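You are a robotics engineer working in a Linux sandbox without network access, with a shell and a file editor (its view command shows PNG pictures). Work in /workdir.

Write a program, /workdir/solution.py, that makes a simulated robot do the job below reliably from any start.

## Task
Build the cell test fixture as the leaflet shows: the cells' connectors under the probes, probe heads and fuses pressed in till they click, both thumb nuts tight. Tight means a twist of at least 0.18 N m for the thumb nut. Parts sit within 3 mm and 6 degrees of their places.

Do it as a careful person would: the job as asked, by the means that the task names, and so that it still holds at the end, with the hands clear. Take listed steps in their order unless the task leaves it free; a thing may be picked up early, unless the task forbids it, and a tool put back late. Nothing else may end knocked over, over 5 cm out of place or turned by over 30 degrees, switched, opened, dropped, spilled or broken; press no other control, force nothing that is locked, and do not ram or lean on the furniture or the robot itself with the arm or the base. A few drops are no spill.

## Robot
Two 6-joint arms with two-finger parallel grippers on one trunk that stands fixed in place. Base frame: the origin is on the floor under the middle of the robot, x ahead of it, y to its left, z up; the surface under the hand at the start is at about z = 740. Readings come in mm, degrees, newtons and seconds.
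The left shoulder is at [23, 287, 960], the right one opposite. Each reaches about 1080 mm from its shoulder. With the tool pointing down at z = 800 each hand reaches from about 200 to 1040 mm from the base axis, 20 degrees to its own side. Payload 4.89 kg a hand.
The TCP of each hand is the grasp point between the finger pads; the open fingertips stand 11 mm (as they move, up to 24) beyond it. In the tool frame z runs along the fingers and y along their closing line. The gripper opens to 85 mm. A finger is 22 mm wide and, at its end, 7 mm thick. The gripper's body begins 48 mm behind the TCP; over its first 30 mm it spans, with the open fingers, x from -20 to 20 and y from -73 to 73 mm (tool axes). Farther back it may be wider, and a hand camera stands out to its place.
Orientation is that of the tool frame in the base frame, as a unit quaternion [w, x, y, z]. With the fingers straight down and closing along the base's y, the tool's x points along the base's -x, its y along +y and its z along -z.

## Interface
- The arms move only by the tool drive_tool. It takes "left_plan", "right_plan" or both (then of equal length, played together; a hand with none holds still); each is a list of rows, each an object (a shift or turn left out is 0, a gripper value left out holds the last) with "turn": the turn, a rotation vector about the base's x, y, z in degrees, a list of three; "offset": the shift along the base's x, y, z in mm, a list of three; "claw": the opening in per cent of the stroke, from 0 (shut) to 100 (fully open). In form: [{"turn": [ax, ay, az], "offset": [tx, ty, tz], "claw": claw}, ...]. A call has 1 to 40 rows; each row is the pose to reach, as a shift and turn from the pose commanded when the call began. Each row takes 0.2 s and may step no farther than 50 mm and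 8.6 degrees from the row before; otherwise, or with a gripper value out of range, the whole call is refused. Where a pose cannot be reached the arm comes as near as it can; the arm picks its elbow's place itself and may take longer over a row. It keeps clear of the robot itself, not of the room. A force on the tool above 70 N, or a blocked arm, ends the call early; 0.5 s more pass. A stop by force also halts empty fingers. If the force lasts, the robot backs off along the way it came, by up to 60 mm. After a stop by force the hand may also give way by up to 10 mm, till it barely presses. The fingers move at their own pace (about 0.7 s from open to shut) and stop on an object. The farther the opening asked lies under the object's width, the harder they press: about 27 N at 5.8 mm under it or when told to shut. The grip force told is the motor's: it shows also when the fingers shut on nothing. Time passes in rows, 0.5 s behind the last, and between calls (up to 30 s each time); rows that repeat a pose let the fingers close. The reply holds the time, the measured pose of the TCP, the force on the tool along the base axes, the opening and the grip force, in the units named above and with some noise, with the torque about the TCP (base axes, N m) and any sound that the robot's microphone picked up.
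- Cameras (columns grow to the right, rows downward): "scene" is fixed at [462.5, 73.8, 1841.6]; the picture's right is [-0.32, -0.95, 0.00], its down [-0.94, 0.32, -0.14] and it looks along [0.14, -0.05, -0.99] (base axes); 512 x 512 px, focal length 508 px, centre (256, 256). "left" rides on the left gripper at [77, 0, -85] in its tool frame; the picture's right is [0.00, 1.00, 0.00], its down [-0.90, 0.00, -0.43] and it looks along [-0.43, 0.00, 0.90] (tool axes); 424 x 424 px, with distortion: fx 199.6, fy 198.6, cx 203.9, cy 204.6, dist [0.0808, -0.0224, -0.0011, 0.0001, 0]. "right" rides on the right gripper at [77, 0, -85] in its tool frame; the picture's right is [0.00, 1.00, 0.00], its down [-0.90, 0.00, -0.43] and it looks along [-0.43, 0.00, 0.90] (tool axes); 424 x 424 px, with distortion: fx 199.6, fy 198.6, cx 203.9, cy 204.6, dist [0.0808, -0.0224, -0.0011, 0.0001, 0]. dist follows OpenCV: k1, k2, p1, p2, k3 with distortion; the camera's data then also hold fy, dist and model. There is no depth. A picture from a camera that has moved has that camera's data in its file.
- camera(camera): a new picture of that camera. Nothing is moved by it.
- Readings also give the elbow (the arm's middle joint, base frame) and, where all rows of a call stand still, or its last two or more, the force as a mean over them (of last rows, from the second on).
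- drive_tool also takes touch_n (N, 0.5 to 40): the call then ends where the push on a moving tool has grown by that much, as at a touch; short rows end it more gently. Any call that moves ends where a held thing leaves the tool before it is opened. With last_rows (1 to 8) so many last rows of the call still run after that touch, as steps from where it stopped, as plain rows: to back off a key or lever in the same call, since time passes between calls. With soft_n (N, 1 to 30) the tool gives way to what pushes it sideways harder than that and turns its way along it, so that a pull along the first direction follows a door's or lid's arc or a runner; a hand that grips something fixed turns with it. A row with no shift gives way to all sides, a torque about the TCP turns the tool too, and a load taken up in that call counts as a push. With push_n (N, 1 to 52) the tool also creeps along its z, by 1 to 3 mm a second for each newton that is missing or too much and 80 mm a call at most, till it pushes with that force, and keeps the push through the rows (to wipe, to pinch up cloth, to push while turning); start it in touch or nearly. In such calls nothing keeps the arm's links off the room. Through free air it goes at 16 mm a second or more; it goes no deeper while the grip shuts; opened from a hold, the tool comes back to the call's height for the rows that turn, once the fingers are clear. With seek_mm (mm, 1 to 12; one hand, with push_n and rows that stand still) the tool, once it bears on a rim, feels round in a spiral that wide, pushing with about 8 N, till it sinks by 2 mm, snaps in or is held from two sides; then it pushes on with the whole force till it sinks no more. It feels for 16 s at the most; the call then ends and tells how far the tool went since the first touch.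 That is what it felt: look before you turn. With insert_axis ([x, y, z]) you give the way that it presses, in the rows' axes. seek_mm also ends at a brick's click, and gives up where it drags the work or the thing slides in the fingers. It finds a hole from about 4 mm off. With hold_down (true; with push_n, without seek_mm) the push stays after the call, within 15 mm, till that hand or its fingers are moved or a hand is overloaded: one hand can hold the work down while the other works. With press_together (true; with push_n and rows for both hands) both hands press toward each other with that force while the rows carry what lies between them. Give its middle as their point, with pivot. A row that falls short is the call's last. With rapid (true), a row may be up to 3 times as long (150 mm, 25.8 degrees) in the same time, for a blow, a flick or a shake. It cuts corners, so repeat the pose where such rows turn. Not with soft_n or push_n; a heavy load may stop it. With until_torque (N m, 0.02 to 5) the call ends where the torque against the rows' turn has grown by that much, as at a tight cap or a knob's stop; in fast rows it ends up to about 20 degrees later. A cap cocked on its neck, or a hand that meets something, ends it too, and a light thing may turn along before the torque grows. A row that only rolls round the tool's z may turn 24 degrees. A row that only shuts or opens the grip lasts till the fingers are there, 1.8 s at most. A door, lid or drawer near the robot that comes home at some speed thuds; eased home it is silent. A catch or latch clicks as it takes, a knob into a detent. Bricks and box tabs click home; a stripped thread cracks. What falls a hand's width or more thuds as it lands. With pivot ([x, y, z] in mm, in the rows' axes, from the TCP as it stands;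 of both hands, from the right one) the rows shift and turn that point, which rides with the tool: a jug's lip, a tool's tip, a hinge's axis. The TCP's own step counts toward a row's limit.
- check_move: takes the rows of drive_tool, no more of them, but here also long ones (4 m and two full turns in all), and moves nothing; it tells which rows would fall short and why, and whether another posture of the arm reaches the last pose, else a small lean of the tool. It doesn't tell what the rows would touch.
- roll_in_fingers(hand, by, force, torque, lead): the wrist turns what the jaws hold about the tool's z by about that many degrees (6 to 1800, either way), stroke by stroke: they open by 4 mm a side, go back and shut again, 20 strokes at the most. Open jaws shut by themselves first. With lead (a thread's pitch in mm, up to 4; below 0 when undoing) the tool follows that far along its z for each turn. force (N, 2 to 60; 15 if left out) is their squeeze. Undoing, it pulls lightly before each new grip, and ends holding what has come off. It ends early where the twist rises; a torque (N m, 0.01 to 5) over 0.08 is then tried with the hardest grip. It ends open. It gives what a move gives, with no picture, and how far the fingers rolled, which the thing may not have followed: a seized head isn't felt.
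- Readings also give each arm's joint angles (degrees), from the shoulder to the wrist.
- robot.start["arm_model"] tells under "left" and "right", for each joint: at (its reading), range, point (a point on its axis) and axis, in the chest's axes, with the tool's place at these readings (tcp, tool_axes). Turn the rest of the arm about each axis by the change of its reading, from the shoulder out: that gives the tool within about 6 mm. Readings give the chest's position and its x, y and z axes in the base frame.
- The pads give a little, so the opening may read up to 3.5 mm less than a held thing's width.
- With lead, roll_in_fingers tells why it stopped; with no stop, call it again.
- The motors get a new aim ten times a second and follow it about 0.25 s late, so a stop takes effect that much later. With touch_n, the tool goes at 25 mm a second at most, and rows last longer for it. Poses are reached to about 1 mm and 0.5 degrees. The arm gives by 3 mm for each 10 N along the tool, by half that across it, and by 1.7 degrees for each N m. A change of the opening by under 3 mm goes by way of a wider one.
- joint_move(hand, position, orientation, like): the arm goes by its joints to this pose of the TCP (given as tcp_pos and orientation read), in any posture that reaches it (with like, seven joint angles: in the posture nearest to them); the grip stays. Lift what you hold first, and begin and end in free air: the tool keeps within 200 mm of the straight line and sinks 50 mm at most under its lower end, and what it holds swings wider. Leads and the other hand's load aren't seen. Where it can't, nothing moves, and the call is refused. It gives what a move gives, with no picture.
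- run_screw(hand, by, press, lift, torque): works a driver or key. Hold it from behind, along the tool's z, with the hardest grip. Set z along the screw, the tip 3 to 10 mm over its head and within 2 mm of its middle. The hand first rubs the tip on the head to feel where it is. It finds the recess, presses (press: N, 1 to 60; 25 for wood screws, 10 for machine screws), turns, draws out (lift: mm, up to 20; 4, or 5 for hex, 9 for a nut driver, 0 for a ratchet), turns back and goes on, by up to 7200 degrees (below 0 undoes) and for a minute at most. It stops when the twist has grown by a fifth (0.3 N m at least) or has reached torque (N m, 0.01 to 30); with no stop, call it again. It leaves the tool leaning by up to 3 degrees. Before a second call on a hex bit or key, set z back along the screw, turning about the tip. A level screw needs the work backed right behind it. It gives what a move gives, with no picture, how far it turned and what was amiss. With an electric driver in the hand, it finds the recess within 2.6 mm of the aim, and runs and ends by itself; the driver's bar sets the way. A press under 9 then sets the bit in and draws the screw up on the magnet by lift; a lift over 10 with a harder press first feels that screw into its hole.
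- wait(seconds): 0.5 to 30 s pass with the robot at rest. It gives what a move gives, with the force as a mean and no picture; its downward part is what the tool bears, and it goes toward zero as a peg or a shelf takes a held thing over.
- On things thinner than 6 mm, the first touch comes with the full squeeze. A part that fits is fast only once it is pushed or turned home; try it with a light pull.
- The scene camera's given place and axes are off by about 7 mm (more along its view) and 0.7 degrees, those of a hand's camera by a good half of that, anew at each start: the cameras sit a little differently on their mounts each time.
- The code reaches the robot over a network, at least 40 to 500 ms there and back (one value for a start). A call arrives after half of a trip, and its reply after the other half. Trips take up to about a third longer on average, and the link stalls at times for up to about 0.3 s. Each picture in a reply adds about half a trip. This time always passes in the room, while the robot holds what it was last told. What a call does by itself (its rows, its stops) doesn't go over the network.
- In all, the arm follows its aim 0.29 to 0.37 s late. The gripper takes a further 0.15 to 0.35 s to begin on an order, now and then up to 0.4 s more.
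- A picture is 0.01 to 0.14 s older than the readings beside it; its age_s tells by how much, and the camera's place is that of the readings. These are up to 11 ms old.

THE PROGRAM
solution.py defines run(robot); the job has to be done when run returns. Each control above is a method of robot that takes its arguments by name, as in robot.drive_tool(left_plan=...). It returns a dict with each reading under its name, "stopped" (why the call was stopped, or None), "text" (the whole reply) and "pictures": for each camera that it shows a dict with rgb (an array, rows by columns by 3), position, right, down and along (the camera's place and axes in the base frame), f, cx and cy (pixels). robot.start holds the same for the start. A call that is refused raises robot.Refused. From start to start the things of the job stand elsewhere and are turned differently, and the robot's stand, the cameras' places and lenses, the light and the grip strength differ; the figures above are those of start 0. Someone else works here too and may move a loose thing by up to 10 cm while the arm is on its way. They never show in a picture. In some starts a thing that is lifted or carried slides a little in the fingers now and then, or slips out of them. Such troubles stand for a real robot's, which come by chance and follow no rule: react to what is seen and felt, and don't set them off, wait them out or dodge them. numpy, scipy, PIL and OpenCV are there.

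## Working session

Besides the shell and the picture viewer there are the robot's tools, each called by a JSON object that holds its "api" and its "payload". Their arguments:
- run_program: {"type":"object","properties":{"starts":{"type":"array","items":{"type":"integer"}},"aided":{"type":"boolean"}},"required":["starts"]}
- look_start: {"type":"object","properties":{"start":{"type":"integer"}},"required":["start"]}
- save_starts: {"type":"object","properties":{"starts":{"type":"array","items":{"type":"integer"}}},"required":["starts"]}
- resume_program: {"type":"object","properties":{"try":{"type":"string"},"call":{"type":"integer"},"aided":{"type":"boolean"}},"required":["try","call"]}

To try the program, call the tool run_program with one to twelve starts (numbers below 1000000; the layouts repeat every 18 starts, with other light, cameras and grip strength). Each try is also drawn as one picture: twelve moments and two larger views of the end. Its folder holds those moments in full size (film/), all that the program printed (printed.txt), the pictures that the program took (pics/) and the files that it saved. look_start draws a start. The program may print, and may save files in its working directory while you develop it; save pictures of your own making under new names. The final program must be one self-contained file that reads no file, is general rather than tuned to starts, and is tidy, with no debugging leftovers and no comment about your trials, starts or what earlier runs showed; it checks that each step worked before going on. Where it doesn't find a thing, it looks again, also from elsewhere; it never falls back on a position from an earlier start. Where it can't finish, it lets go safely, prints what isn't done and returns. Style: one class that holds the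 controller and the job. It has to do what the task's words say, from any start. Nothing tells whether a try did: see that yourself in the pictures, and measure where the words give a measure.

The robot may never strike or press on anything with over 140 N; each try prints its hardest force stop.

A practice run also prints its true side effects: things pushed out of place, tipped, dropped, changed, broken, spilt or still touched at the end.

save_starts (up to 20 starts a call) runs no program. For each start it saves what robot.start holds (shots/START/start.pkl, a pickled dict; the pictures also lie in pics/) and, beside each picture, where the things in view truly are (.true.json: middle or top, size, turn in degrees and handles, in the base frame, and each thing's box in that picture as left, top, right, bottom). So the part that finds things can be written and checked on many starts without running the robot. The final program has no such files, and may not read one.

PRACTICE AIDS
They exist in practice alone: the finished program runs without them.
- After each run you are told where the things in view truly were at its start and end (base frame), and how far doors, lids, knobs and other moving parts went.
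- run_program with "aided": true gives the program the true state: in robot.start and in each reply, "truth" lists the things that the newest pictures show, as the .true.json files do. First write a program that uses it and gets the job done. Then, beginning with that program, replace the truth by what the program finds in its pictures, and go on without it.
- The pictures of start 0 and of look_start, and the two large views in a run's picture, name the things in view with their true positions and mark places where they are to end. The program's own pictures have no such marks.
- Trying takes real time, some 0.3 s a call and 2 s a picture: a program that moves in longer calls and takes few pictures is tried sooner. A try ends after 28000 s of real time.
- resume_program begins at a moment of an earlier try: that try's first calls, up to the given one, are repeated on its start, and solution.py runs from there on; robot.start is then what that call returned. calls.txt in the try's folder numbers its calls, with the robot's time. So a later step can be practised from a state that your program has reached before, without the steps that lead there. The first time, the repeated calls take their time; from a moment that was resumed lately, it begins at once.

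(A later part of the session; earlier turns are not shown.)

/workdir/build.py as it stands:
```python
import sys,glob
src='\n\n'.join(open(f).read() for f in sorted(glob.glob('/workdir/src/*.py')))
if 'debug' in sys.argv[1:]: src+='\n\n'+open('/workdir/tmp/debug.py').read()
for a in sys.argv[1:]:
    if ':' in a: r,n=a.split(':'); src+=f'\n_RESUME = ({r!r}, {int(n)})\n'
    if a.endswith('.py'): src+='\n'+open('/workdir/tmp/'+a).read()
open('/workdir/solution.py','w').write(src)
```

```bash
cd /workdir && sed -n 421,900p src/e_job.py
```

```text
        arm = self.arm(pose, hand)
        spare = min(arm.spare, self.arm(shift(z=rise) @ pose, hand).spare)
        spin = abs(coordinates(pose, arm.heading)[5] - arm.heading)
        if spare < 0 or spin > 168 - 0.4 * tilt:
            return np.inf
        gap = self.clearance(shift(z=3) @ pose, opening, points, hand, loaded=False)
        if gap < 2:
            return np.inf
        return tilt + 60 / gap + (spin / 60) ** 2 + max(0, 30 - spare) / 4

    def places(self, part, to_seat=True):
        """Where a part may go next, best first: its seat, or a place to take it anew from."""
        kind, on_top = part.kind, part.pose[2, 2] < -0.5
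        if to_seat:
            yield Place(self.base, alike(kind, part.seat), part.entry, 0 if kind is NUT else 20)
        if kind in PLUGS and not on_top and self.holder.pose is not None:
            depth = kind.blocks[0].foot
            pockets = [shift(x, 0, HOLDER.height - depth)
                       for x in ((-75, 25) if kind is HEAD else (-25, 75))]
            for pocket in sorted(pockets, key=lambda pose: abs((self.holder.pose @ pose)[1, 3])):
                yield Place(self.holder, alike(kind, pocket), depth, 60)
            return
        for near in RELAYS:
            spot = shift(*self.free_spot(np.array(near), kind.radius + 50, part))
            for stance in kind.stances[1:-1] if on_top else kind.stances[:1]:
                yield Place(None, [spot @ turn(z=yaw) @ stance for yaw in range(0, 360, 30)], 0, 60)

    def target(self, place, hand, grasp, width, points):
        """The strain of the easiest way to put a part in a place with this grasp, and its pose."""
        frame = place.anchor.pose if place.anchor else np.eye(4)
        return min(((self.strain(hand, frame @ pose @ grasp, width + 8, points, place.entry + 10,
                                 place.lean), pose) for pose in place.poses),
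                   key=lambda option: option[0])

    def plan(self, part):
        """The hand and the grasp that bring a part to the best place that it can get to."""
        kind, points = part.kind, self.obstacles(part)
        for place in self.places(part):
            moves = []
            for (direction, width), flip, angle in product(kind.grips, (0, 180), range(-180, 180, 10)):
                axis = (turn(z=direction + flip - 90) @ turn(y=angle))[:3, 2]
                if tilt_of(place.poses[0][:3, :3] @ axis) > place.lean + 3:
                    continue
                for hand in SIDES:
                    options = []
                    for source in alike(kind, part.pose):
                        grasp = grasp_on(kind, direction + flip, width, angle, [source, place.poses[0]])
                        options.append(SimpleNamespace(
                            cost=self.strain(hand, source @ grasp, width + 14, points, 50),
                            hand=hand, grasp=grasp, width=width, source=source))
                    move = min(options, key=lambda option: option.cost)
                    if move.cost < np.inf:
                        move.cost += self.target(place, hand, move.grasp, width, points)[0]
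                        move.cost += 5 * (width != kind.grips[0][1]) + 2 * (hand != self.hand)
                        moves.append(move)
            best = min(moves, key=lambda move: move.cost, default=None)
            if best and best.cost < np.inf:
                return best
        part.pose, part.last = None, part.pose[:3, 3]
        raise Setback("no hand can take it")

    # ------------------------------------------------------------ taking and putting

    def confirm(self, part, shift_limit, turn_limit):
        """Measures a part anew, and makes sure that it is still about where it was."""
        shifted, turned = self.sight(part, self.look())
        if shifted == np.inf:
            part.pose, part.last = None, part.pose[:3, 3]
            raise Setback("it is not where it was")
        if shifted > shift_limit or turned > turn_limit:
            raise Setback("it is not quite where it was")

    def take(self, part):
        move = self.plan(part)
        self.use(move.hand)
        part.pose, opening = move.source, move.width + 14
        self.travel(self.above(part.pose @ move.grasp, opening))
        self.grip(opening)
        self.confirm(part, 10, 15)
        overlap = fingertip(move.width) - carry(inverse(move.grasp), part.kind.body)[:, 2].min()
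        self.go(part.pose @ move.grasp @ shift(z=-overlap - 8))
        self.confirm(part, 2.5, 6)
        goal = part.pose @ move.grasp
        self.move(goal @ shift(z=-1), touch_n=6)
        self.settle(goal, np.array([[0, 0, 20]]), (1.2, 0.8))
        if self.tool()[2, 3] < goal[2, 3] + 3:
            self.grip(0)
        if not -4.5 < self.opening() - move.width < 2.5:
            self.grip(opening)
            self.go(goal @ shift(z=-overlap - 8))
            raise Setback("the fingers did not close on it")
        pose = inverse(move.grasp)
        pose[[0, 2], 3] = (inverse(self.tool()) @ part.pose)[[0, 2], 3]
        self.held = SimpleNamespace(part=part, pose=pose, width=self.opening(), tries=0)

    def check_hold(self, view):
        """Measures how the part now sits between the fingers."""
        held, tool = self.held, self.tool()
        own = SimpleNamespace(**{**vars(view), "blockers": view.blockers[:1]})
        pose, support = fit(held.part.kind, tool @ held.pose, [own], [],
                            [1.5, 0.5, 0.5, 0, 2, 0.5], axes=tool)
        if support > 0.5:
            held.pose = inverse(tool) @ pose

    def choose_place(self):
        """The best place for the part in the hand, and its pose there."""
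        held, points = self.held, self.obstacles()
        for place in self.places(held.part, to_seat=held.tries < 3):
            strain, pose = self.target(place._replace(lean=place.lean + 4), self.hand,
                                       inverse(held.pose), held.width, points)
            if strain < np.inf:
                return place, pose
        raise Setback("there is no place for it")

    def align(self, place, pose):
        """Brings the held part just over a place. Gives the tool's pose for the part to sit there."""
        held = self.held

        def goal():
            return (place.anchor.pose @ pose if place.anchor else pose) @ inverse(held.pose)

        def check(limit):
            view = self.look()
            self.check_hold(view)
            shifted = self.sight(place.anchor, view)[0] if place.anchor else 0
            if shifted == np.inf:
                self.locate(place.anchor, place.anchor.pose[:3, 3])
            if shifted > limit:
                raise Setback(f"the {place.anchor.kind.name} is not where it was")

        self.travel(self.above(goal()))
        check(10)
        self.go(shift(z=place.entry + 9) @ goal())
        check(2.5)
        self.settle(shift(z=place.entry + 4) @ goal(), carry(held.pose, held.part.kind.body),
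                    (0.55 if place.anchor else 2.0, 2.0))
        return goal()

    def lower(self, height, entry):
        """Lowers the held part to this height of the tool, feeling for the way in if it must."""
        self.push(5, min(40, int(entry / 1.4) + 9))
        for options in ({}, {"seek_mm": 2}, {"seek_mm": 4}):
            if self.tool()[2, 3] < height or (options and not entry):
                break
            self.push(9, 8, **options)
        return self.tool()[2, 3] < height

    def press_home(self):
        for force in (10, 16, 24, 34):
            self.push(force, 8)
            if self.clicked:
                return True
        return False

    def tighten(self):
        self.held = None
        for _ in range(4):
            self.reading = self.robot.roll_in_fingers(
                hand=self.hand, by=1800, torque=NUT_TORQUE, lead=NUT_LEAD)
            self.aims[self.hand], self.sunk = self.tool(), 0.0
            if "twist" in self.reading["text"]:
                return True
        return False

    def put(self):
        """Puts the held part on its seat, or in a place from which it can be taken anew."""
        held, part, kind = self.held, self.held.part, self.held.part.kind
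        place, pose = self.choose_place()
        held.tries += 1
        self.rise()
        self.check_hold(self.look())
        goal, on_seat = self.align(place, pose), place.anchor is self.base
        self.clicked = False
        play = 6.5 if on_seat and kind in (*PLUGS, NUT) else 2.0
        done = self.lower(goal[2, 3] + play, place.entry)
        if place.anchor and not done:
            raise Setback("it does not go in")
        if on_seat and kind in PLUGS:
            done = self.press_home()
        elif on_seat and kind is NUT:
            done = self.tighten()
        self.left = self.tool()[2, 3] - goal[2, 3]
        part.pose, self.held = goal @ held.pose, None
        self.grip(held.width + 8)
        self.go(shift(z=min(kind.height - kind.low, 18) + 14) @ self.tool())
        if on_seat:
            self.check_seat(part, done)

    def check_seat(self, part, done):
        """Looks whether a part that has been let go sits where it belongs."""
        seat = part.pose
        pose, support = self.measure(part, seat, [self.look()], depth=0.5)
        shifted, turned = apart(part.kind, seat, pose)
        if not done or (support > CLEAR and (shifted > 3 or turned > 6)):
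            raise Setback("it does not sit right")
        part.fitted = True

    # ------------------------------------------------------------ the whole job

    def install(self, part):
        for _ in range(14):
            try:
                if not self.held:
                    if part.pose is None:
                        self.seek(part)
                    self.take(part)
                self.put()
            except (Setback, self.robot.Refused) as setback:
                print(f"{part.kind.name}: {setback}")
            if part.fitted:
                return
        raise Setback(f"the {part.kind.name} could not be fitted")

    def build(self):
        if self.outline is None:
            self.survey()
        for part in self.parts:
            if not part.fitted:
                self.install(part)
        self.park()


def run(robot):
    FixtureBuilder(robot).build()
```

```bash
cd /workdir; cat tmp/debug.py; cat tmp/mock.py; cat tmp/show.sh; ls runs tmp
```

```text
import pickle as _pk, traceback as _tb, time as _tm
_print = print
_LOG = open('log.txt', 'w'); _FITS = []
NAMES={'base':'fixture base','long nest':'long cell nest','short nest':'short cell nest','long cell':'long reference cell','short cell':'short reference cell','sleeve':'spacer sleeve','bar':'probe bar','bush':'clamp bush','red fuse':'red fuse plug','yellow fuse':'yellow fuse plug'}
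def _log(*a): print(*a, file=_LOG, flush=True)
def _r(v, n=1): return ','.join(f'{x:.{n}f}' for x in np.ravel(v))
def _p(p): return 'None' if p is None else f'({_r(p[:3,3])} y{yaw_of(p):.1f} t{tilt_of(p[:3,2]):.1f})'
class _Proxy:
    def __init__(s, r): s.r = r; s.start = r.start; s.Refused = r.Refused; s.n = 0; s.truth = []; s.b = None; s.keys = set(r.start)
    def __getattr__(s, name):
        f = getattr(s.r, name)
        def call(**k):
            o = f(**k); s.n += 1; h = s.b.hand
            if name == 'camera':
                s.truth = o.get('truth', []); return o
            opts = {a: b for a, b in k.items() if 'plan' not in a and a not in('insert_axis','hand')}
            rows = k.get(h + '_plan', [{}])
            new = {a: b for a, b in o.items() if a not in s.keys and a != 'truth' and 'allow' not in a}
            extra = [l for l in o['text'].split('\n') if not l.startswith(('clock', 'left_', 'right_', 'chest', 'left joints', 'right joints'))]
            _log(f"  #{s.n} {h[0]} {name[:4]} n{len(rows)}", 'claw%.0f' % rows[-1]['claw'] if 'claw' in rows[-1] else _r(rows[-1].get('offset', [])), opts or '', '->', _r(o[h + '_tcp_pos']), 'F', _r(o[h + '_force']), 'T', _r(o[h + '_wrist_torque'], 2), 'w', o[h + '_width'], o[h + '_grasp_force'], ' | '.join(extra))
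            return o
        return call
def _true(kind, pose):
    c = [t for t in _R.truth if t['name'] == NAMES.get(kind.name, kind.name)]
    if not c or pose is None: return ''
    mid = carry(pose, [0, 0, kind.height / 2]); t = min(c, key=lambda t: length(np.array(t['centre']) - mid))
    return f"err {_r(mid - t['centre'])} yaw {wrapped((yaw_of(pose) - t['yaw']) * 360 / kind.symmetry) * kind.symmetry / 360 if kind.symmetry else 0:.1f} tilt {t['tilt']}"
_fit0, _search0, _view0 = fit, search, make_view
def make_view(*a):
    v = _view0(*a); v.n = _R.n; v.hand = _R.b.hand; return v
def fit(kind, pose, views, blockers, spread, *a, **k):
    out, sup = _fit0(kind, pose, views, blockers, spread, *a, **k)
    tool = _R.b.tool(); held = _R.b.held and _R.b.held.part.kind is kind and not blockers
    d = (out - pose)[:3, 3]
    _log(f"    {'HOLD' if held else 'fit'} {kind.name} v{[v.n for v in views]} {_p(out)} sup {sup:.2f} d(tool) {_r(d @ tool[:3, :3], 2)} rot {_r(turn_between(pose, out) @ tool[:3, :3])}", _true(kind, out))
    _FITS.append(dict(kind=kind.name, start=pose, out=out, sup=sup, held=bool(held), tool=tool, spread=spread, blockers=[([tuple(b) for b in B], P) for B, P in blockers], views=[dict(n=v.n, hand=v.hand, mount=v.mount.copy(), blockers=[([tuple(b) for b in B], P) for B, P in v.blockers]) for v in views]))
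    return out, sup
def search(kind, stance, views, blockers, middle, span, *a, **k):
    sc, pose = _search0(kind, stance, views, blockers, middle, span, *a, **k)
    _log(f"    search {kind.name} span {span} {sc:.2f} {_p(pose)}"); return sc, pose
def _wrap(name, before=None, after=None):
    f = getattr(FixtureBuilder, name, None)
    if f is None: return
    def g(s, *a, **k):
        if before: _log(before(s, *a))
        try: o = f(s, *a, **k)
        except Setback as e:
            _log(f'!! {name}: {e}'); raise
        if after: _log(after(s, o, *a))
        return o
    setattr(FixtureBuilder, name, g)
_RESUME = None
def _save(s, p):
    st = dict(n=_R.n, aims=s.aims, mounts=s.mounts, levels=s.levels, hand=s.hand, outline=s.outline, shoulders=s.shoulders, things=[{k: v for k, v in vars(t).items() if k != 'kind'} for t in s.things], views=[v.n for v in s.views])
    for v in s.views:
        if v.n not in _VIEWS: _VIEWS[v.n] = dict(vars(v), rgb=v.rgb.astype(np.uint8), tones=None, blockers=[([tuple(b) for b in B], P) for B, P in v.blockers])
    _STATES[_R.n] = st
    return f'== {p.kind.name} at #{_R.n} t={s.reading["clock"]} cpu {_tm.process_time():.0f}'
_STATES, _VIEWS = {}, {}
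def _load(s):
    states, views = _pk.load(open(f'/workdir/runs/{_RESUME[0]}/states.pkl', 'rb')); st = states[_RESUME[1]]; _R.n = st['n']
    for k in ('aims', 'mounts', 'levels', 'hand', 'outline', 'shoulders'): setattr(s, k, st[k])
    for t, d in zip(s.things, st['things']): vars(t).update(d)
    s.views = [SimpleNamespace(**dict(views[n], rgb=views[n]['rgb'].astype(np.float32), tones=tones_of(views[n]['rgb'].astype(np.float32)), blockers=[([Block(*b) for b in B], P) for B, P in views[n]['blockers']])) for n in st['views']]
_wrap('install', _save)
_wrap('plan', None, lambda s, m, *a: f'  PLAN {m.hand} cost {m.cost:.0f} w {m.width} lean {tilt_of(-m.grasp[:3,2]):.0f} from {_p(m.source)}')
_wrap('choose_place', None, lambda s, o: f'  PLACE {o[0].anchor.kind.name if o[0].anchor else "table"} {_p(o[1])}')
_wrap('take'); _wrap('seek', lambda s, p: _save(s, p).replace('==', '  SEEK'))
_wrap('locate', None, lambda s, o, t, p: f'  LOCATE {o} {_p(t.pose)} {_true(t.kind, t.pose)}')
_wrap('calibrate', None, lambda s, o: f'  CAL {s.hand} level {s.level():.2f} mount {_r(s.mounts[s.hand], 2)}')
_wrap('put', None, lambda s, o: f'  LEFT {s.left:.1f}')
_run0 = run
def run(robot):
    global _R
    _R = _Proxy(robot); init = FixtureBuilder.__init__
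    def keep(s, r):
        _R.b = s
        if _RESUME and 'arm_model' not in r.start: r.start = dict(r.start, arm_model={h: {'point': [[0, 0, 0]]} for h in SIDES})
        init(s, r)
        if _RESUME: _load(s)
    FixtureBuilder.__init__ = keep
    t = _tm.process_time()
    globals()['print'] = lambda *a, **k: _print(*a, **k) if k else None
    try: _run0(_R)
    except Exception: _log(_tb.format_exc()); _print(_tb.format_exc()[-150:])
    _log(f'END calls {_R.n} cpu {_tm.process_time() - t:.0f}')
    _pk.dump(_FITS, open('fits.pkl', 'wb')); _pk.dump((_STATES, _VIEWS), open('states.pkl', 'wb'))
"""Crude stand-in for the robot: catches logic errors only."""
import sys,os,pickle,time,json,numpy as np,cv2
os.makedirs('/workdir/tmp/mockrun',exist_ok=True)
start=int(sys.argv[1]); pdrop=float(sys.argv[2]); seed=int(sys.argv[3]) if len(sys.argv)>3 else 0
d=f'/workdir/tmp/mockrun/{start}_{seed}'; os.makedirs(d,exist_ok=True); os.chdir(d)
import glob
exec('\n\n'.join(open(f).read() for f in sorted(glob.glob('/workdir/src/*.py'))+['/workdir/tmp/debug.py']))
sys.path.insert(0,'/workdir/tmp'); from data import truth
CAM=np.array([[0,-.9031,-.4295,77],[1,0,0,0],[0,-.4295,.9031,-85],[0,0,0,1.]])
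COL=dict(brown=(150,108,73),white=(200,200,200),dark=(70,70,72),red=(208,68,66),yellow=(230,200,75),violet=(62,106,196),foil=(55,55,55),label=(220,220,220),brass=(225,190,70),bore=(60,45,20),green=(77,168,102),gap=(60,70,90),paper=(190,190,190),any=None)
rng=np.random.default_rng(seed)
gx,gy=np.meshgrid(np.arange(424.),np.arange(424.))
Kc=np.array([[199.6,0,203.9],[0,198.6,204.6],[0,0,1]]); DIST=np.array([0.0808,-0.0224,-0.0011,0.0001,0])
RAYS=np.dstack([cv2.undistortPoints(np.dstack([gx,gy]).reshape(-1,1,2),Kc,DIST).reshape(424,424,2),np.ones((424,424))])
class Mock:
    class Refused(Exception): pass
    def __init__(s):
        s.start=pickle.load(open(f'/workdir/shots/{start%18}/start.pkl','rb')); s.r={k:v for k,v in s.start.items() if k not in('pictures','arm_model')}
        s.tool={h:shift(*s.r[h+'_tcp_pos'])@DOWN for h in SIDES}; s.cmd=dict(s.tool); s.w={h:85. for h in SIDES}; s.held=None; T=truth(start); s.things=[]
        for k in [BASE]+[k for k,_,_ in STEPS]:
            c=[t for t in T if t['name']==NAMES.get(k.name,k.name)]
            if c: T.remove(c[0]); p=shift(*c[0]['centre'][:2],c[0]['foot_top_z'][0])@turn(z=c[0]['yaw'])
            else: p=shift(rng.uniform(450,550),rng.uniform(-450,-380),740)
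            s.things.append(SimpleNamespace(kind=k,pose=p,done=False))
        B=s.things[0].pose; s.B=B
        s.things+=[SimpleNamespace(kind=CELL_REST,pose=s.things[3].pose@shift(0,-43,-14)@turn(z=90)),SimpleNamespace(kind=LEAFLET,pose=shift(max(t.pose[0,3] for t in s.things[:5]+[s.things[7]])+95,150,740))]
        for y in (-185,-285,-85,-385,-235):
            for x in (650,600,700,750,520):
                H=shift(x,y,740)@turn(z=-90)
                if all(distance(HOLDER.blocks,carry(inverse(H)@t.pose,t.kind.body))>25 for t in s.things): break
            else: continue
            break
        s.H=H; s.things.append(SimpleNamespace(kind=HOLDER,pose=H))
    def camera(s,camera):
        C=s.tool[camera]@CAM; rays=RAYS@C[:3,:3].T; eye=C[:3,3]
        t=np.where(rays[...,2]<0,(740-eye[2])/np.minimum(rays[...,2],-1e-6),1e9); P=eye+t[...,None]*rays
        im=np.where(((P[...,0]>250)&(P[...,0]<1200)&(np.abs(P[...,1])<720))[...,None],(52,103,155),(140,140,130)).astype(np.float32)
        v=SimpleNamespace(given=C,mount=np.zeros(6),focal=np.array([199.6,198.6]),centre=np.array([203.9,204.6]),dist=DIST)
        for blocks,pose in [(th.kind.blocks,th.pose) for th in s.things]+[([b._replace(tone='dark') for b in hand_shape(s.w[camera])[1:]],s.tool[camera])]:
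            inv=inverse(pose); o=carry(inv,eye)
            for b in blocks:
                if b.tone=='any' or (blocks is LEAFLET.blocks and b.top==0) or (blocks is CELL_REST.blocks and b.tone=='foil'): continue
                px=project(v,carry(pose,hull(b))); lo=np.clip(px.min(0)-6,0,424).astype(int); hi=np.clip(px.max(0)+7,0,424).astype(int)
                if (hi<=lo).any(): continue
                sl=np.s_[lo[1]:hi[1],lo[0]:hi[0]]; r=rays[sl]@inv[:3,:3].T; r[np.abs(r)<1e-9]=1e-9
                half=np.array([b.wide,b.deep,b.top-b.foot+.04])/2; q=o-[b.x,b.y,(b.top+b.foot)/2+(.05 if b.top==b.foot else 0)]
                a1,a2=(-half-q)/r,(half-q)/r; en,le=np.minimum(a1,a2),np.maximum(a1,a2)
                if b.round:
                    sq=(r[...,:2]**2).sum(-1); m=-(r[...,:2]*q[:2]).sum(-1)/sq; ins=m*m-((q[:2]**2).sum()-half[0]**2)/sq; sp=np.sign(ins)*np.sqrt(abs(ins)); en[...,:2]=(m-sp)[...,None]; le[...,:2]=(m+sp)[...,None]
                te=en.max(-1); hit=(te<le.min(-1))&(te>1)&(te<t[sl]); ax=en.argmax(-1)
                n=-np.eye(3)[ax]*np.sign(r)
                if b.round: rad=(q+te[...,None]*r)*[1,1,0]/half[0]; n=np.where((ax<2)[...,None],rad,n)
                col=np.array(COL[b.tone] if b.tone else ((190,190,190) if blocks is LEAFLET.blocks else (150,150,150) if b.top>b.foot else (35,35,35)))
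                if blocks is LEAFLET.blocks:
                    L=q+te[...,None]*r+[b.x,b.y,0]; col=np.where(((abs(L[...,0]-45)<25)&(abs(L[...,1]+135)<45))[...,None],COL['brown'],col)
                im[sl][hit]=(col*(.55+.45*np.clip(n@pose[2,:3],0,1))[...,None])[hit]; t[sl][hit]=te[hit]
        im=np.clip(cv2.GaussianBlur(im,(0,0),.8)+rng.normal(0,1.5,im.shape),0,255).astype(np.uint8); cv2.imwrite(f'{_R.n+1:03d}.png',im[...,::-1])
        tr=[dict(name=NAMES.get(th.kind.name,th.kind.name),centre=carry(th.pose,[0,0,th.kind.height/2]),yaw=yaw_of(th.pose),tilt=round(tilt_of(th.pose[:3,2]))) for th in s.things]
        return dict(truth=tr,pictures={camera:dict(rgb=im,position=eye,right=C[:3,0],down=C[:3,1],along=C[:3,2],f=199.6,fy=198.6,cx=203.9,cy=204.6,dist=DIST)})
    def floor(s,th):
        for k,seat,e in STEPS:
            if k is th.kind and length((s.B@seat-th.pose)[:2,3])<2 and th.pose[2,2]>.99: return (s.B@seat)[2,3],True
        if th.kind in PLUGS and th.pose[2,2]>.99 and min(length((s.H@shift(x)-th.pose)[:2,3]) for x in(-75,-25,25,75))<2: return 766-th.kind.blocks[0].foot,False
        pts=carry(th.pose,th.kind.body); z=740
        for o in s.things:
            if o is not th:
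                for b in solids(o.kind.blocks):
                    L=carry(inverse(o.pose),pts); L[:,2]=b.top-.1
                    if o.pose[2,2]>.99 and distance([b],L)<0: z=max(z,o.pose[2,3]+b.top)
        return z+th.pose[2,3]-pts[:,2].min(),False
    def reply(s,h,stopped=None,text='',F=0):
        T=s.tool[h]; x,y,z,w=Rotation.from_matrix(T[:3,:3]).as_quat()
        s.r.update({h+'_tcp_pos':list(T[:3,3]),h+'_orientation':[w,x,y,z],h+'_width':round(s.w[h],1),h+'_grasp_force':30 if s.held or s.w[h]==0 else 0,h+'_force':[0,0,F],'stopped':stopped,'text':text+(stopped or '')}); return dict(s.r)
    def carry_held(s,h):
        if s.held: s.held[0].pose=s.tool[h]@s.held[1]
    def drive_tool(s,left_plan=None,right_plan=None,push_n=None,**k):
        h='left' if left_plan else 'right'; rows=left_plan or right_plan; assert 1<=len(rows)<=40; c0=s.cmd[h]; prev=np.zeros(6); s.r['clock']+=.2*len(rows)+.8
        if push_n:
            d=(s.held[0].pose[2,3]-s.floor(s.held[0])[0]) if s.held else s.tool[h][2,3]-fingertip(s.w[h])-740
            go=min(d,len(rows)*.3*push_n); s.tool[h]=shift(z=-go)@s.tool[h]; s.carry_held(h); F=push_n*(go==d); s.cmd[h]=shift(z=-.47*F)@s.tool[h]
            return s.reply(h,None,'heard: snap' if s.held and F and s.floor(s.held[0])[1] and s.held[0].kind in PLUGS else '',F)
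        for row in rows:
            if 'claw' in row:
                w=row['claw']*.85
                if s.held and w>s.w[h]:
                    th=s.held[0]; s.held=None; z,th.done=s.floor(th); th.pose[2,3]=z
                if s.held: continue
                if w<s.w[h]:
                    for th in s.things:
                        if not th.kind.grips: continue
                        L=carry(inverse(s.tool[h])@th.pose,th.kind.body); m=(abs(L[:,0])<11)&(L[:,2]<fingertip(30))&(L[:,2]>-15)&(abs(L[:,1])<s.w[h]/2+1)
                        if m.sum()>2 and np.ptp(L[m,1])>w:
                            w=np.ptp(L[m,1]); s.held=[th,shift(y=-(L[m,1].max()+L[m,1].min())/2)@inverse(s.tool[h])@th.pose,rng.integers(3,25) if rng.random()<pdrop else -1]; break
                s.w[h]=w; continue
            v=np.r_[row['offset'],row['turn']]; assert length((v-prev)[:3])<=50 and length(turn_between(turn(*prev[3:]),turn(*v[3:])))<=8.6,(v,prev); prev=v
            T=turn(*v[3:])@c0; T[:3,3]=c0[:3,3]+v[:3]; s.cmd[h]=T; s.tool[h]=shift(*rng.normal(0,.4,3))@T; s.carry_held(h)
            for th in s.things:
                if not(s.held and th is s.held[0]):
                    L=carry(inverse(s.tool[h])@th.pose,th.kind.body); g=distance(hand_shape(s.w[h])+CAMERA_SHAPE,L[length(L)<300])
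                    if g<-1.5: _log(f'!! MOCK COLLISION {th.kind.name} {g:.1f}')
            if s.held:
                s.held[2]-=1
                if s.held[2]==0:
                    th=s.held[0]; s.held=None; s.w[h]=0; i=rng.integers(len(th.kind.stances))
                    th.pose=shift(*th.pose[:2,3]+rng.normal(0,12,2),900)@turn(z=rng.uniform(0,360))@th.kind.stances[i]; th.pose[2,3]=s.floor(th)[0]
                    _log(f'MOCK DROP {th.kind.name} stance {i} {_p(th.pose)}'); s.cmd[h]=s.tool[h]
                    return s.reply(h,'the held thing left the tool')
        return s.reply(h)
    def roll_in_fingers(s,hand,**k):
        th=s.held[0]; s.held=None; th.done=s.floor(th)[1]; s.w[hand]+=8; s.cmd[hand]=s.tool[hand]; return s.reply(hand,None,'the twist rose')
m=Mock(); t0=time.time(); run(m)
_print(start,seed,'done',sum(getattr(t,'done',0) for t in m.things),'calls',_R.n,f'clock {m.r["clock"]:.0f} real {time.time()-t0:.0f}')
#!/bin/bash
# compact log: drops plain free moves
awk -v from="${2:-==}" 'index($0,from){on=1} on' $1/log.txt | grep -vE '^  #[0-9]+ . driv n[0-9]+ (-?[0-9.,-]+|claw100)  -> .* [0-9.]+ $' | grep -vE "touch_n.* [0-9.]+ $" | sed -e 's/ T [-0-9.,]* w/ w/' -e 's/0.0,0.0,0.0 //' -e 's/ t0.0)/)/g' -e 's/ tilt 0$//' | cut -c1-${3:-170}
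runs:
002_start1
003_start4
004_start4
005_start4
006_start4
007_start4
008_start18
008_start19
008_start20
008_start21
008_start22
008_start23
008_start24
008_start25
008_start26
009_start3
010_start3
011_start3
011_start8

tmp:
a.png
b.png
base_x.py
cal0.py
col.py
data.py
debug.py
e_job_v1.py
geo.py
leaf0.png
leaf1.png
leaf2.png
lib.py
m1.py
m2.py
m3.py
m_base.py
m_base2.py
m_parts.py
meas.py
mock.py
mockrun
mounts.pkl
o1
o2
ortho.py
s0.png
s4.png
scenes0.png
scenes1.png
scenes2.png
sheet.png
sheet.py
show.sh
t1.py
t2.py
t3.py
t_find.py
t_mask.py
t_mos.py
t_mos2.py
t_plan.py
tones.py
tr.py
v.py
x4.npy
```

View /workdir/start0/pics/000_scene.png

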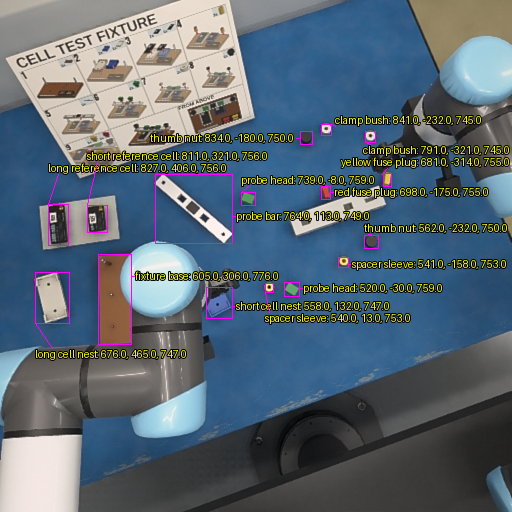

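```bash
cd /workdir && python3 build.py debug && python3 -c "import ast;ast.parse(open('solution.py').read())"
```

```text
(no output)
```

{"api": "run_program", "payload": {"starts": [0,2,5,8], "aided": true}}

```text
start 0: the program ran to its end; ended at 612 s after 366 calls; force stops 0; side effects: none; picture: runs/012_start0/film.png
truly, at the start (base frame, mm): fixture base middle [605.0, 306.0, 776.0], turned -16.0 degrees; long cell nest middle [676.0, 465.0, 747.0], turned 88.0 degrees; long reference cell middle [827.0, 406.0, 756.0], turned -11.0 degrees; short cell nest middle [558.0, 132.0, 747.0], turned 98.0 degrees; short reference cell middle [811.0, 321.0, 756.0], turned -11.0 degrees; probe bar middle [764.0, 113.0, 749.0], turned 30.0 degrees; spacer sleeve middle [541.0, -158.0, 753.0], turned 35.0 degrees; clamp bush middle [841.0, -232.0, 745.0], turned -94.0 degrees; spacer sleeve middle [540.0, 13.0, 753.0], turned -10.0 degrees; clamp bush middle [791.0, -321.0, 745.0], turned -72.0 degrees; thumb nut middle [562.0, -232.0, 750.0], turned -87.0 degrees; probe head middle [520.0, -30.0, 759.0], turned 38.0 degrees; thumb nut middle [834.0, -180.0, 750.0], turned 47.0 degrees; probe head middle [739.0, -8.0, 759.0], turned 48.0 degrees; red fuse plug middle [698.0, -175.0, 755.0], turned 177.0 degrees; yellow fuse plug middle [681.0, -314.0, 755.0], turned 150.0 degrees
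truly, at the end (base frame, mm): fixture base middle [605.0, 306.0, 776.0], turned -16.0 degrees; long cell nest middle [564.0, 327.0, 765.0], turned 165.0 degrees; long reference cell middle [565.0, 327.0, 769.0], turned 74.0 degrees; short cell nest middle [633.0, 323.0, 765.0], turned 165.0 degrees; short reference cell middle [634.0, 323.0, 769.0], turned 75.0 degrees; probe bar middle [617.0, 346.0, 793.0], turned -15.0 degrees; clamp bush middle [841.0, -232.0, 745.0], turned -94.0 degrees; clamp bush middle [791.0, -321.0, 745.0], turned -72.0 degrees; thumb nut middle [562.0, -232.0, 750.0], turned -87.0 degrees; probe head middle [516.0, -128.0, 750.0], turned -6.0 degrees; thumb nut middle [834.0, -180.0, 750.0], turned 47.0 degrees; probe head middle [739.0, -8.0, 759.0], turned 48.0 degrees; red fuse plug middle [698.0, -175.0, 755.0], turned 177.0 degrees; yellow fuse plug middle [681.0, -314.0, 755.0], turned 150.0 degrees; parts holder middle [650.0, -185.0, 753.0], turned -90.0 degrees
tion.py", line 1294, in install
    raise Setback(f"the {part.kind.name} could not be fitted")
<run_path>.Setback: the probe head could not be fitted

start 2: the program ran to its end; ended at 1217 s after 525 calls; force stops 0; side effects: none; picture: runs/012_start2/film.png
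truly, at the start (base frame, mm): fixture base middle [715.0, 227.0, 776.0], turned 86.0 degrees; long cell nest middle [726.0, 478.0, 747.0], turned -154.0 degrees; long reference cell middle [870.0, 460.0, 756.0], turned 3.0 degrees; short cell nest middle [993.0, 551.0, 747.0], turned 58.0 degrees; short reference cell middle [875.0, 374.0, 756.0], turned 3.0 degrees; probe bar middle [873.0, 138.0, 749.0], turned -104.0 degrees; spacer sleeve middle [557.0, 183.0, 753.0], turned -109.0 degrees; clamp bush middle [497.0, 54.0, 745.0], turned -144.0 degrees; spacer sleeve middle [600.0, 171.0, 753.0], turned -74.0 degrees; clamp bush middle [884.0, -133.0, 745.0], turned 111.0 degrees; thumb nut middle [836.0, -83.0, 750.0], turned 6.0 degrees; probe head middle [764.0, -142.0, 759.0], turned -67.0 degrees; thumb nut middle [704.0, -270.0, 750.0], turned -59.0 degrees; probe head middle [856.0, -31.0, 759.0], turned 52.0 degrees; red fuse plug middle [660.0, 37.0, 755.0], turned -76.0 degrees; yellow fuse plug middle [612.0, 58.0, 755.0], turned 100.0 degrees
truly, at the end (base frame, mm): fixture base middle [714.0, 227.0, 776.0], turned 87.0 degrees; long cell nest middle [702.0, 183.0, 765.0], turned -93.0 degrees; long reference cell middle [701.0, 183.0, 769.0], turned 176.0 degrees; short cell nest middle [690.0, 252.0, 765.0], turned 87.0 degrees; short reference cell middle [690.0, 251.0, 769.0], turned 177.0 degrees; probe bar middle [672.0, 231.0, 793.0], turned 87.0 degrees; spacer sleeve middle [677.0, 320.0, 771.0], turned -70.0 degrees; clamp bush middle [676.0, 320.0, 799.0], turned -161.0 degrees; thumb nut middle [677.0, 320.0, 814.0], turned 43.0 degrees; probe head middle [674.0, 264.0, 791.0], turned 86.0 degrees; thumb nut middle [666.0, 140.0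, 814.0], turned -163.0 degrees; probe head middle [670.0, 197.0, 791.0], turned 86.0 degrees; red fuse plug middle [761.0, 264.0, 776.0], turned 86.0 degrees; yellow fuse plug middle [763.0, 306.0, 776.0], turned -94.0 degrees

start 5: the program ran to its end; ended at 794 s after 432 calls; force stops 0; side effects: none; picture: runs/012_start5/film.png
truly, at the start (base frame, mm): fixture base middle [782.0, 204.0, 776.0], turned 78.0 degrees; long cell nest middle [815.0, 564.0, 747.0], turned 86.0 degrees; long reference cell middle [946.0, 459.0, 756.0], turned -1.0 degrees; short cell nest middle [782.0, 391.0, 747.0], turned 22.0 degrees; short reference cell middle [944.0, 373.0, 756.0], turned -1.0 degrees; probe bar middle [954.0, 168.0, 749.0], turned -106.0 degrees; spacer sleeve middle [957.0, -110.0, 753.0], turned 1.0 degrees; clamp bush middle [678.0, 18.0, 745.0], turned -39.0 degrees; spacer sleeve middle [611.0, 176.0, 753.0], turned -92.0 degrees; clamp bush middle [860.0, -169.0, 745.0], turned 150.0 degrees; thumb nut middle [667.0, -172.0, 750.0], turned -135.0 degrees; probe head middle [638.0, 79.0, 759.0], turned 103.0 degrees; thumb nut middle [809.0, -44.0, 750.0], turned 70.0 degrees; probe head middle [888.0, 3.0, 759.0], turned -74.0 degrees; red fuse plug middle [811.0, 18.0, 755.0], turned -31.0 degrees; yellow fuse plug middle [731.0, -242.0, 755.0], turned -116.0 degrees
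truly, at the end (base frame, mm): fixture base middle [782.0, 204.0, 776.0], turned 78.0 degrees; long cell nest middle [764.0, 162.0, 765.0], turned 78.0 degrees; long reference cell middle [763.0, 163.0, 769.0], turned 168.0 degrees; short cell nest middle [763.0, 231.0, 765.0], turned 79.0 degrees; short reference cell middle [552.0, -12.0, 742.0], turned -30.0 degrees; probe bar middle [954.0, 168.0, 749.0], turned -106.0 degrees; spacer sleeve middle [957.0, -110.0, 753.0], turned 1.0 degrees; clamp bush middle [678.0, 18.0, 745.0], turned -39.0 degrees; spacer sleeve middle [611.0, 176.0, 753.0], turned -92.0 degrees; clamp bush middle [860.0, -169.0, 745.0], turned 150.0 degrees; thumb nut middle [667.0, -172.0, 750.0], turned -135.0 degrees; probe head middle [638.0, 79.0, 759.0], turned 103.0 degrees; thumb nut middle [809.0, -44.0, 750.0], turned 70.0 degrees; probe head middle [888.0, 3.0, 759.0], turned -74.0 degrees; red fuse plug middle [811.0, 18.0, 755.0], turned -31.0 degrees; yellow fuse plug middle [731.0, -242.0, 755.0], turned -116.0 degrees
tion.py", line 1294, in install
    raise Setback(f"the {part.kind.name} could not be fitted")
<run_path>.Setback: the short cell could not be fitted

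start 8: the program ran to its end; ended at 528 s after 169 calls; force stops 0; side effects: none; picture: runs/012_start8/film.png
truly, at the start (base frame, mm): fixture base middle [689.0, -43.0, 776.0], turned -175.0 degrees; long cell nest middle [628.0, 129.0, 747.0], turned 88.0 degrees; long reference cell middle [822.0, 320.0, 756.0], turned 10.0 degrees; short cell nest middle [654.0, 217.0, 747.0], turned -19.0 degrees; short reference cell middle [836.0, 236.0, 756.0], turned 10.0 degrees; probe bar middle [853.0, 14.0, 749.0], turned 80.0 degrees; spacer sleeve middle [675.0, -514.0, 753.0], turned -19.0 degrees; clamp bush middle [775.0, -170.0, 745.0], turned -32.0 degrees; spacer sleeve middle [561.0, -282.0, 753.0], turned 141.0 degrees; clamp bush middle [988.0, -277.0, 745.0], turned -124.0 degrees; thumb nut middle [480.0, -339.0, 750.0], turned -56.0 degrees; probe head middle [764.0, -376.0, 759.0], turned 111.0 degrees; thumb nut middle [788.0, -266.0, 750.0], turned 102.0 degrees; probe head middle [583.0, -228.0, 759.0], turned 18.0 degrees; red fuse plug middle [855.0, -348.0, 755.0], turned 118.0 degrees; yellow fuse plug middle [723.0, -198.0, 755.0], turned 93.0 degrees
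truly, at the end (base frame, mm): fixture base middle [689.0, -43.0, 776.0], turned -175.0 degrees; long cell nest middle [696.0, 38.0, 767.0], turned 158.0 degrees; long reference cell middle [822.0, 320.0, 756.0], turned 10.0 degrees; short cell nest middle [654.0, 217.0, 747.0], turned -19.0 degrees; short reference cell middle [836.0, 236.0, 756.0], turned 10.0 degrees; probe bar middle [853.0, 14.0, 749.0], turned 80.0 degrees; spacer sleeve middle [675.0, -514.0, 753.0], turned -19.0 degrees; clamp bush middle [775.0, -170.0, 745.0], turned -32.0 degrees; spacer sleeve middle [561.0, -282.0, 753.0], turned 141.0 degrees; clamp bush middle [988.0, -277.0, 745.0], turned -124.0 degrees; thumb nut middle [480.0, -339.0, 750.0], turned -56.0 degrees; probe head middle [764.0, -376.0, 759.0], turned 111.0 degrees; thumb nut middle [788.0, -266.0, 750.0], turned 102.0 degrees; probe head middle [583.0, -228.0, 759.0], turned 18.0 degrees; red fuse plug middle [855.0, -348.0, 755.0], turned 118.0 degrees; yellow fuse plug middle [723.0, -198.0, 755.0], turned 93.0 degrees
ution.py", line 1294, in install
    raise Setback(f"the {part.kind.name} could not be fitted")
<run_path>.Setback: the long nest could not be fitted
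```

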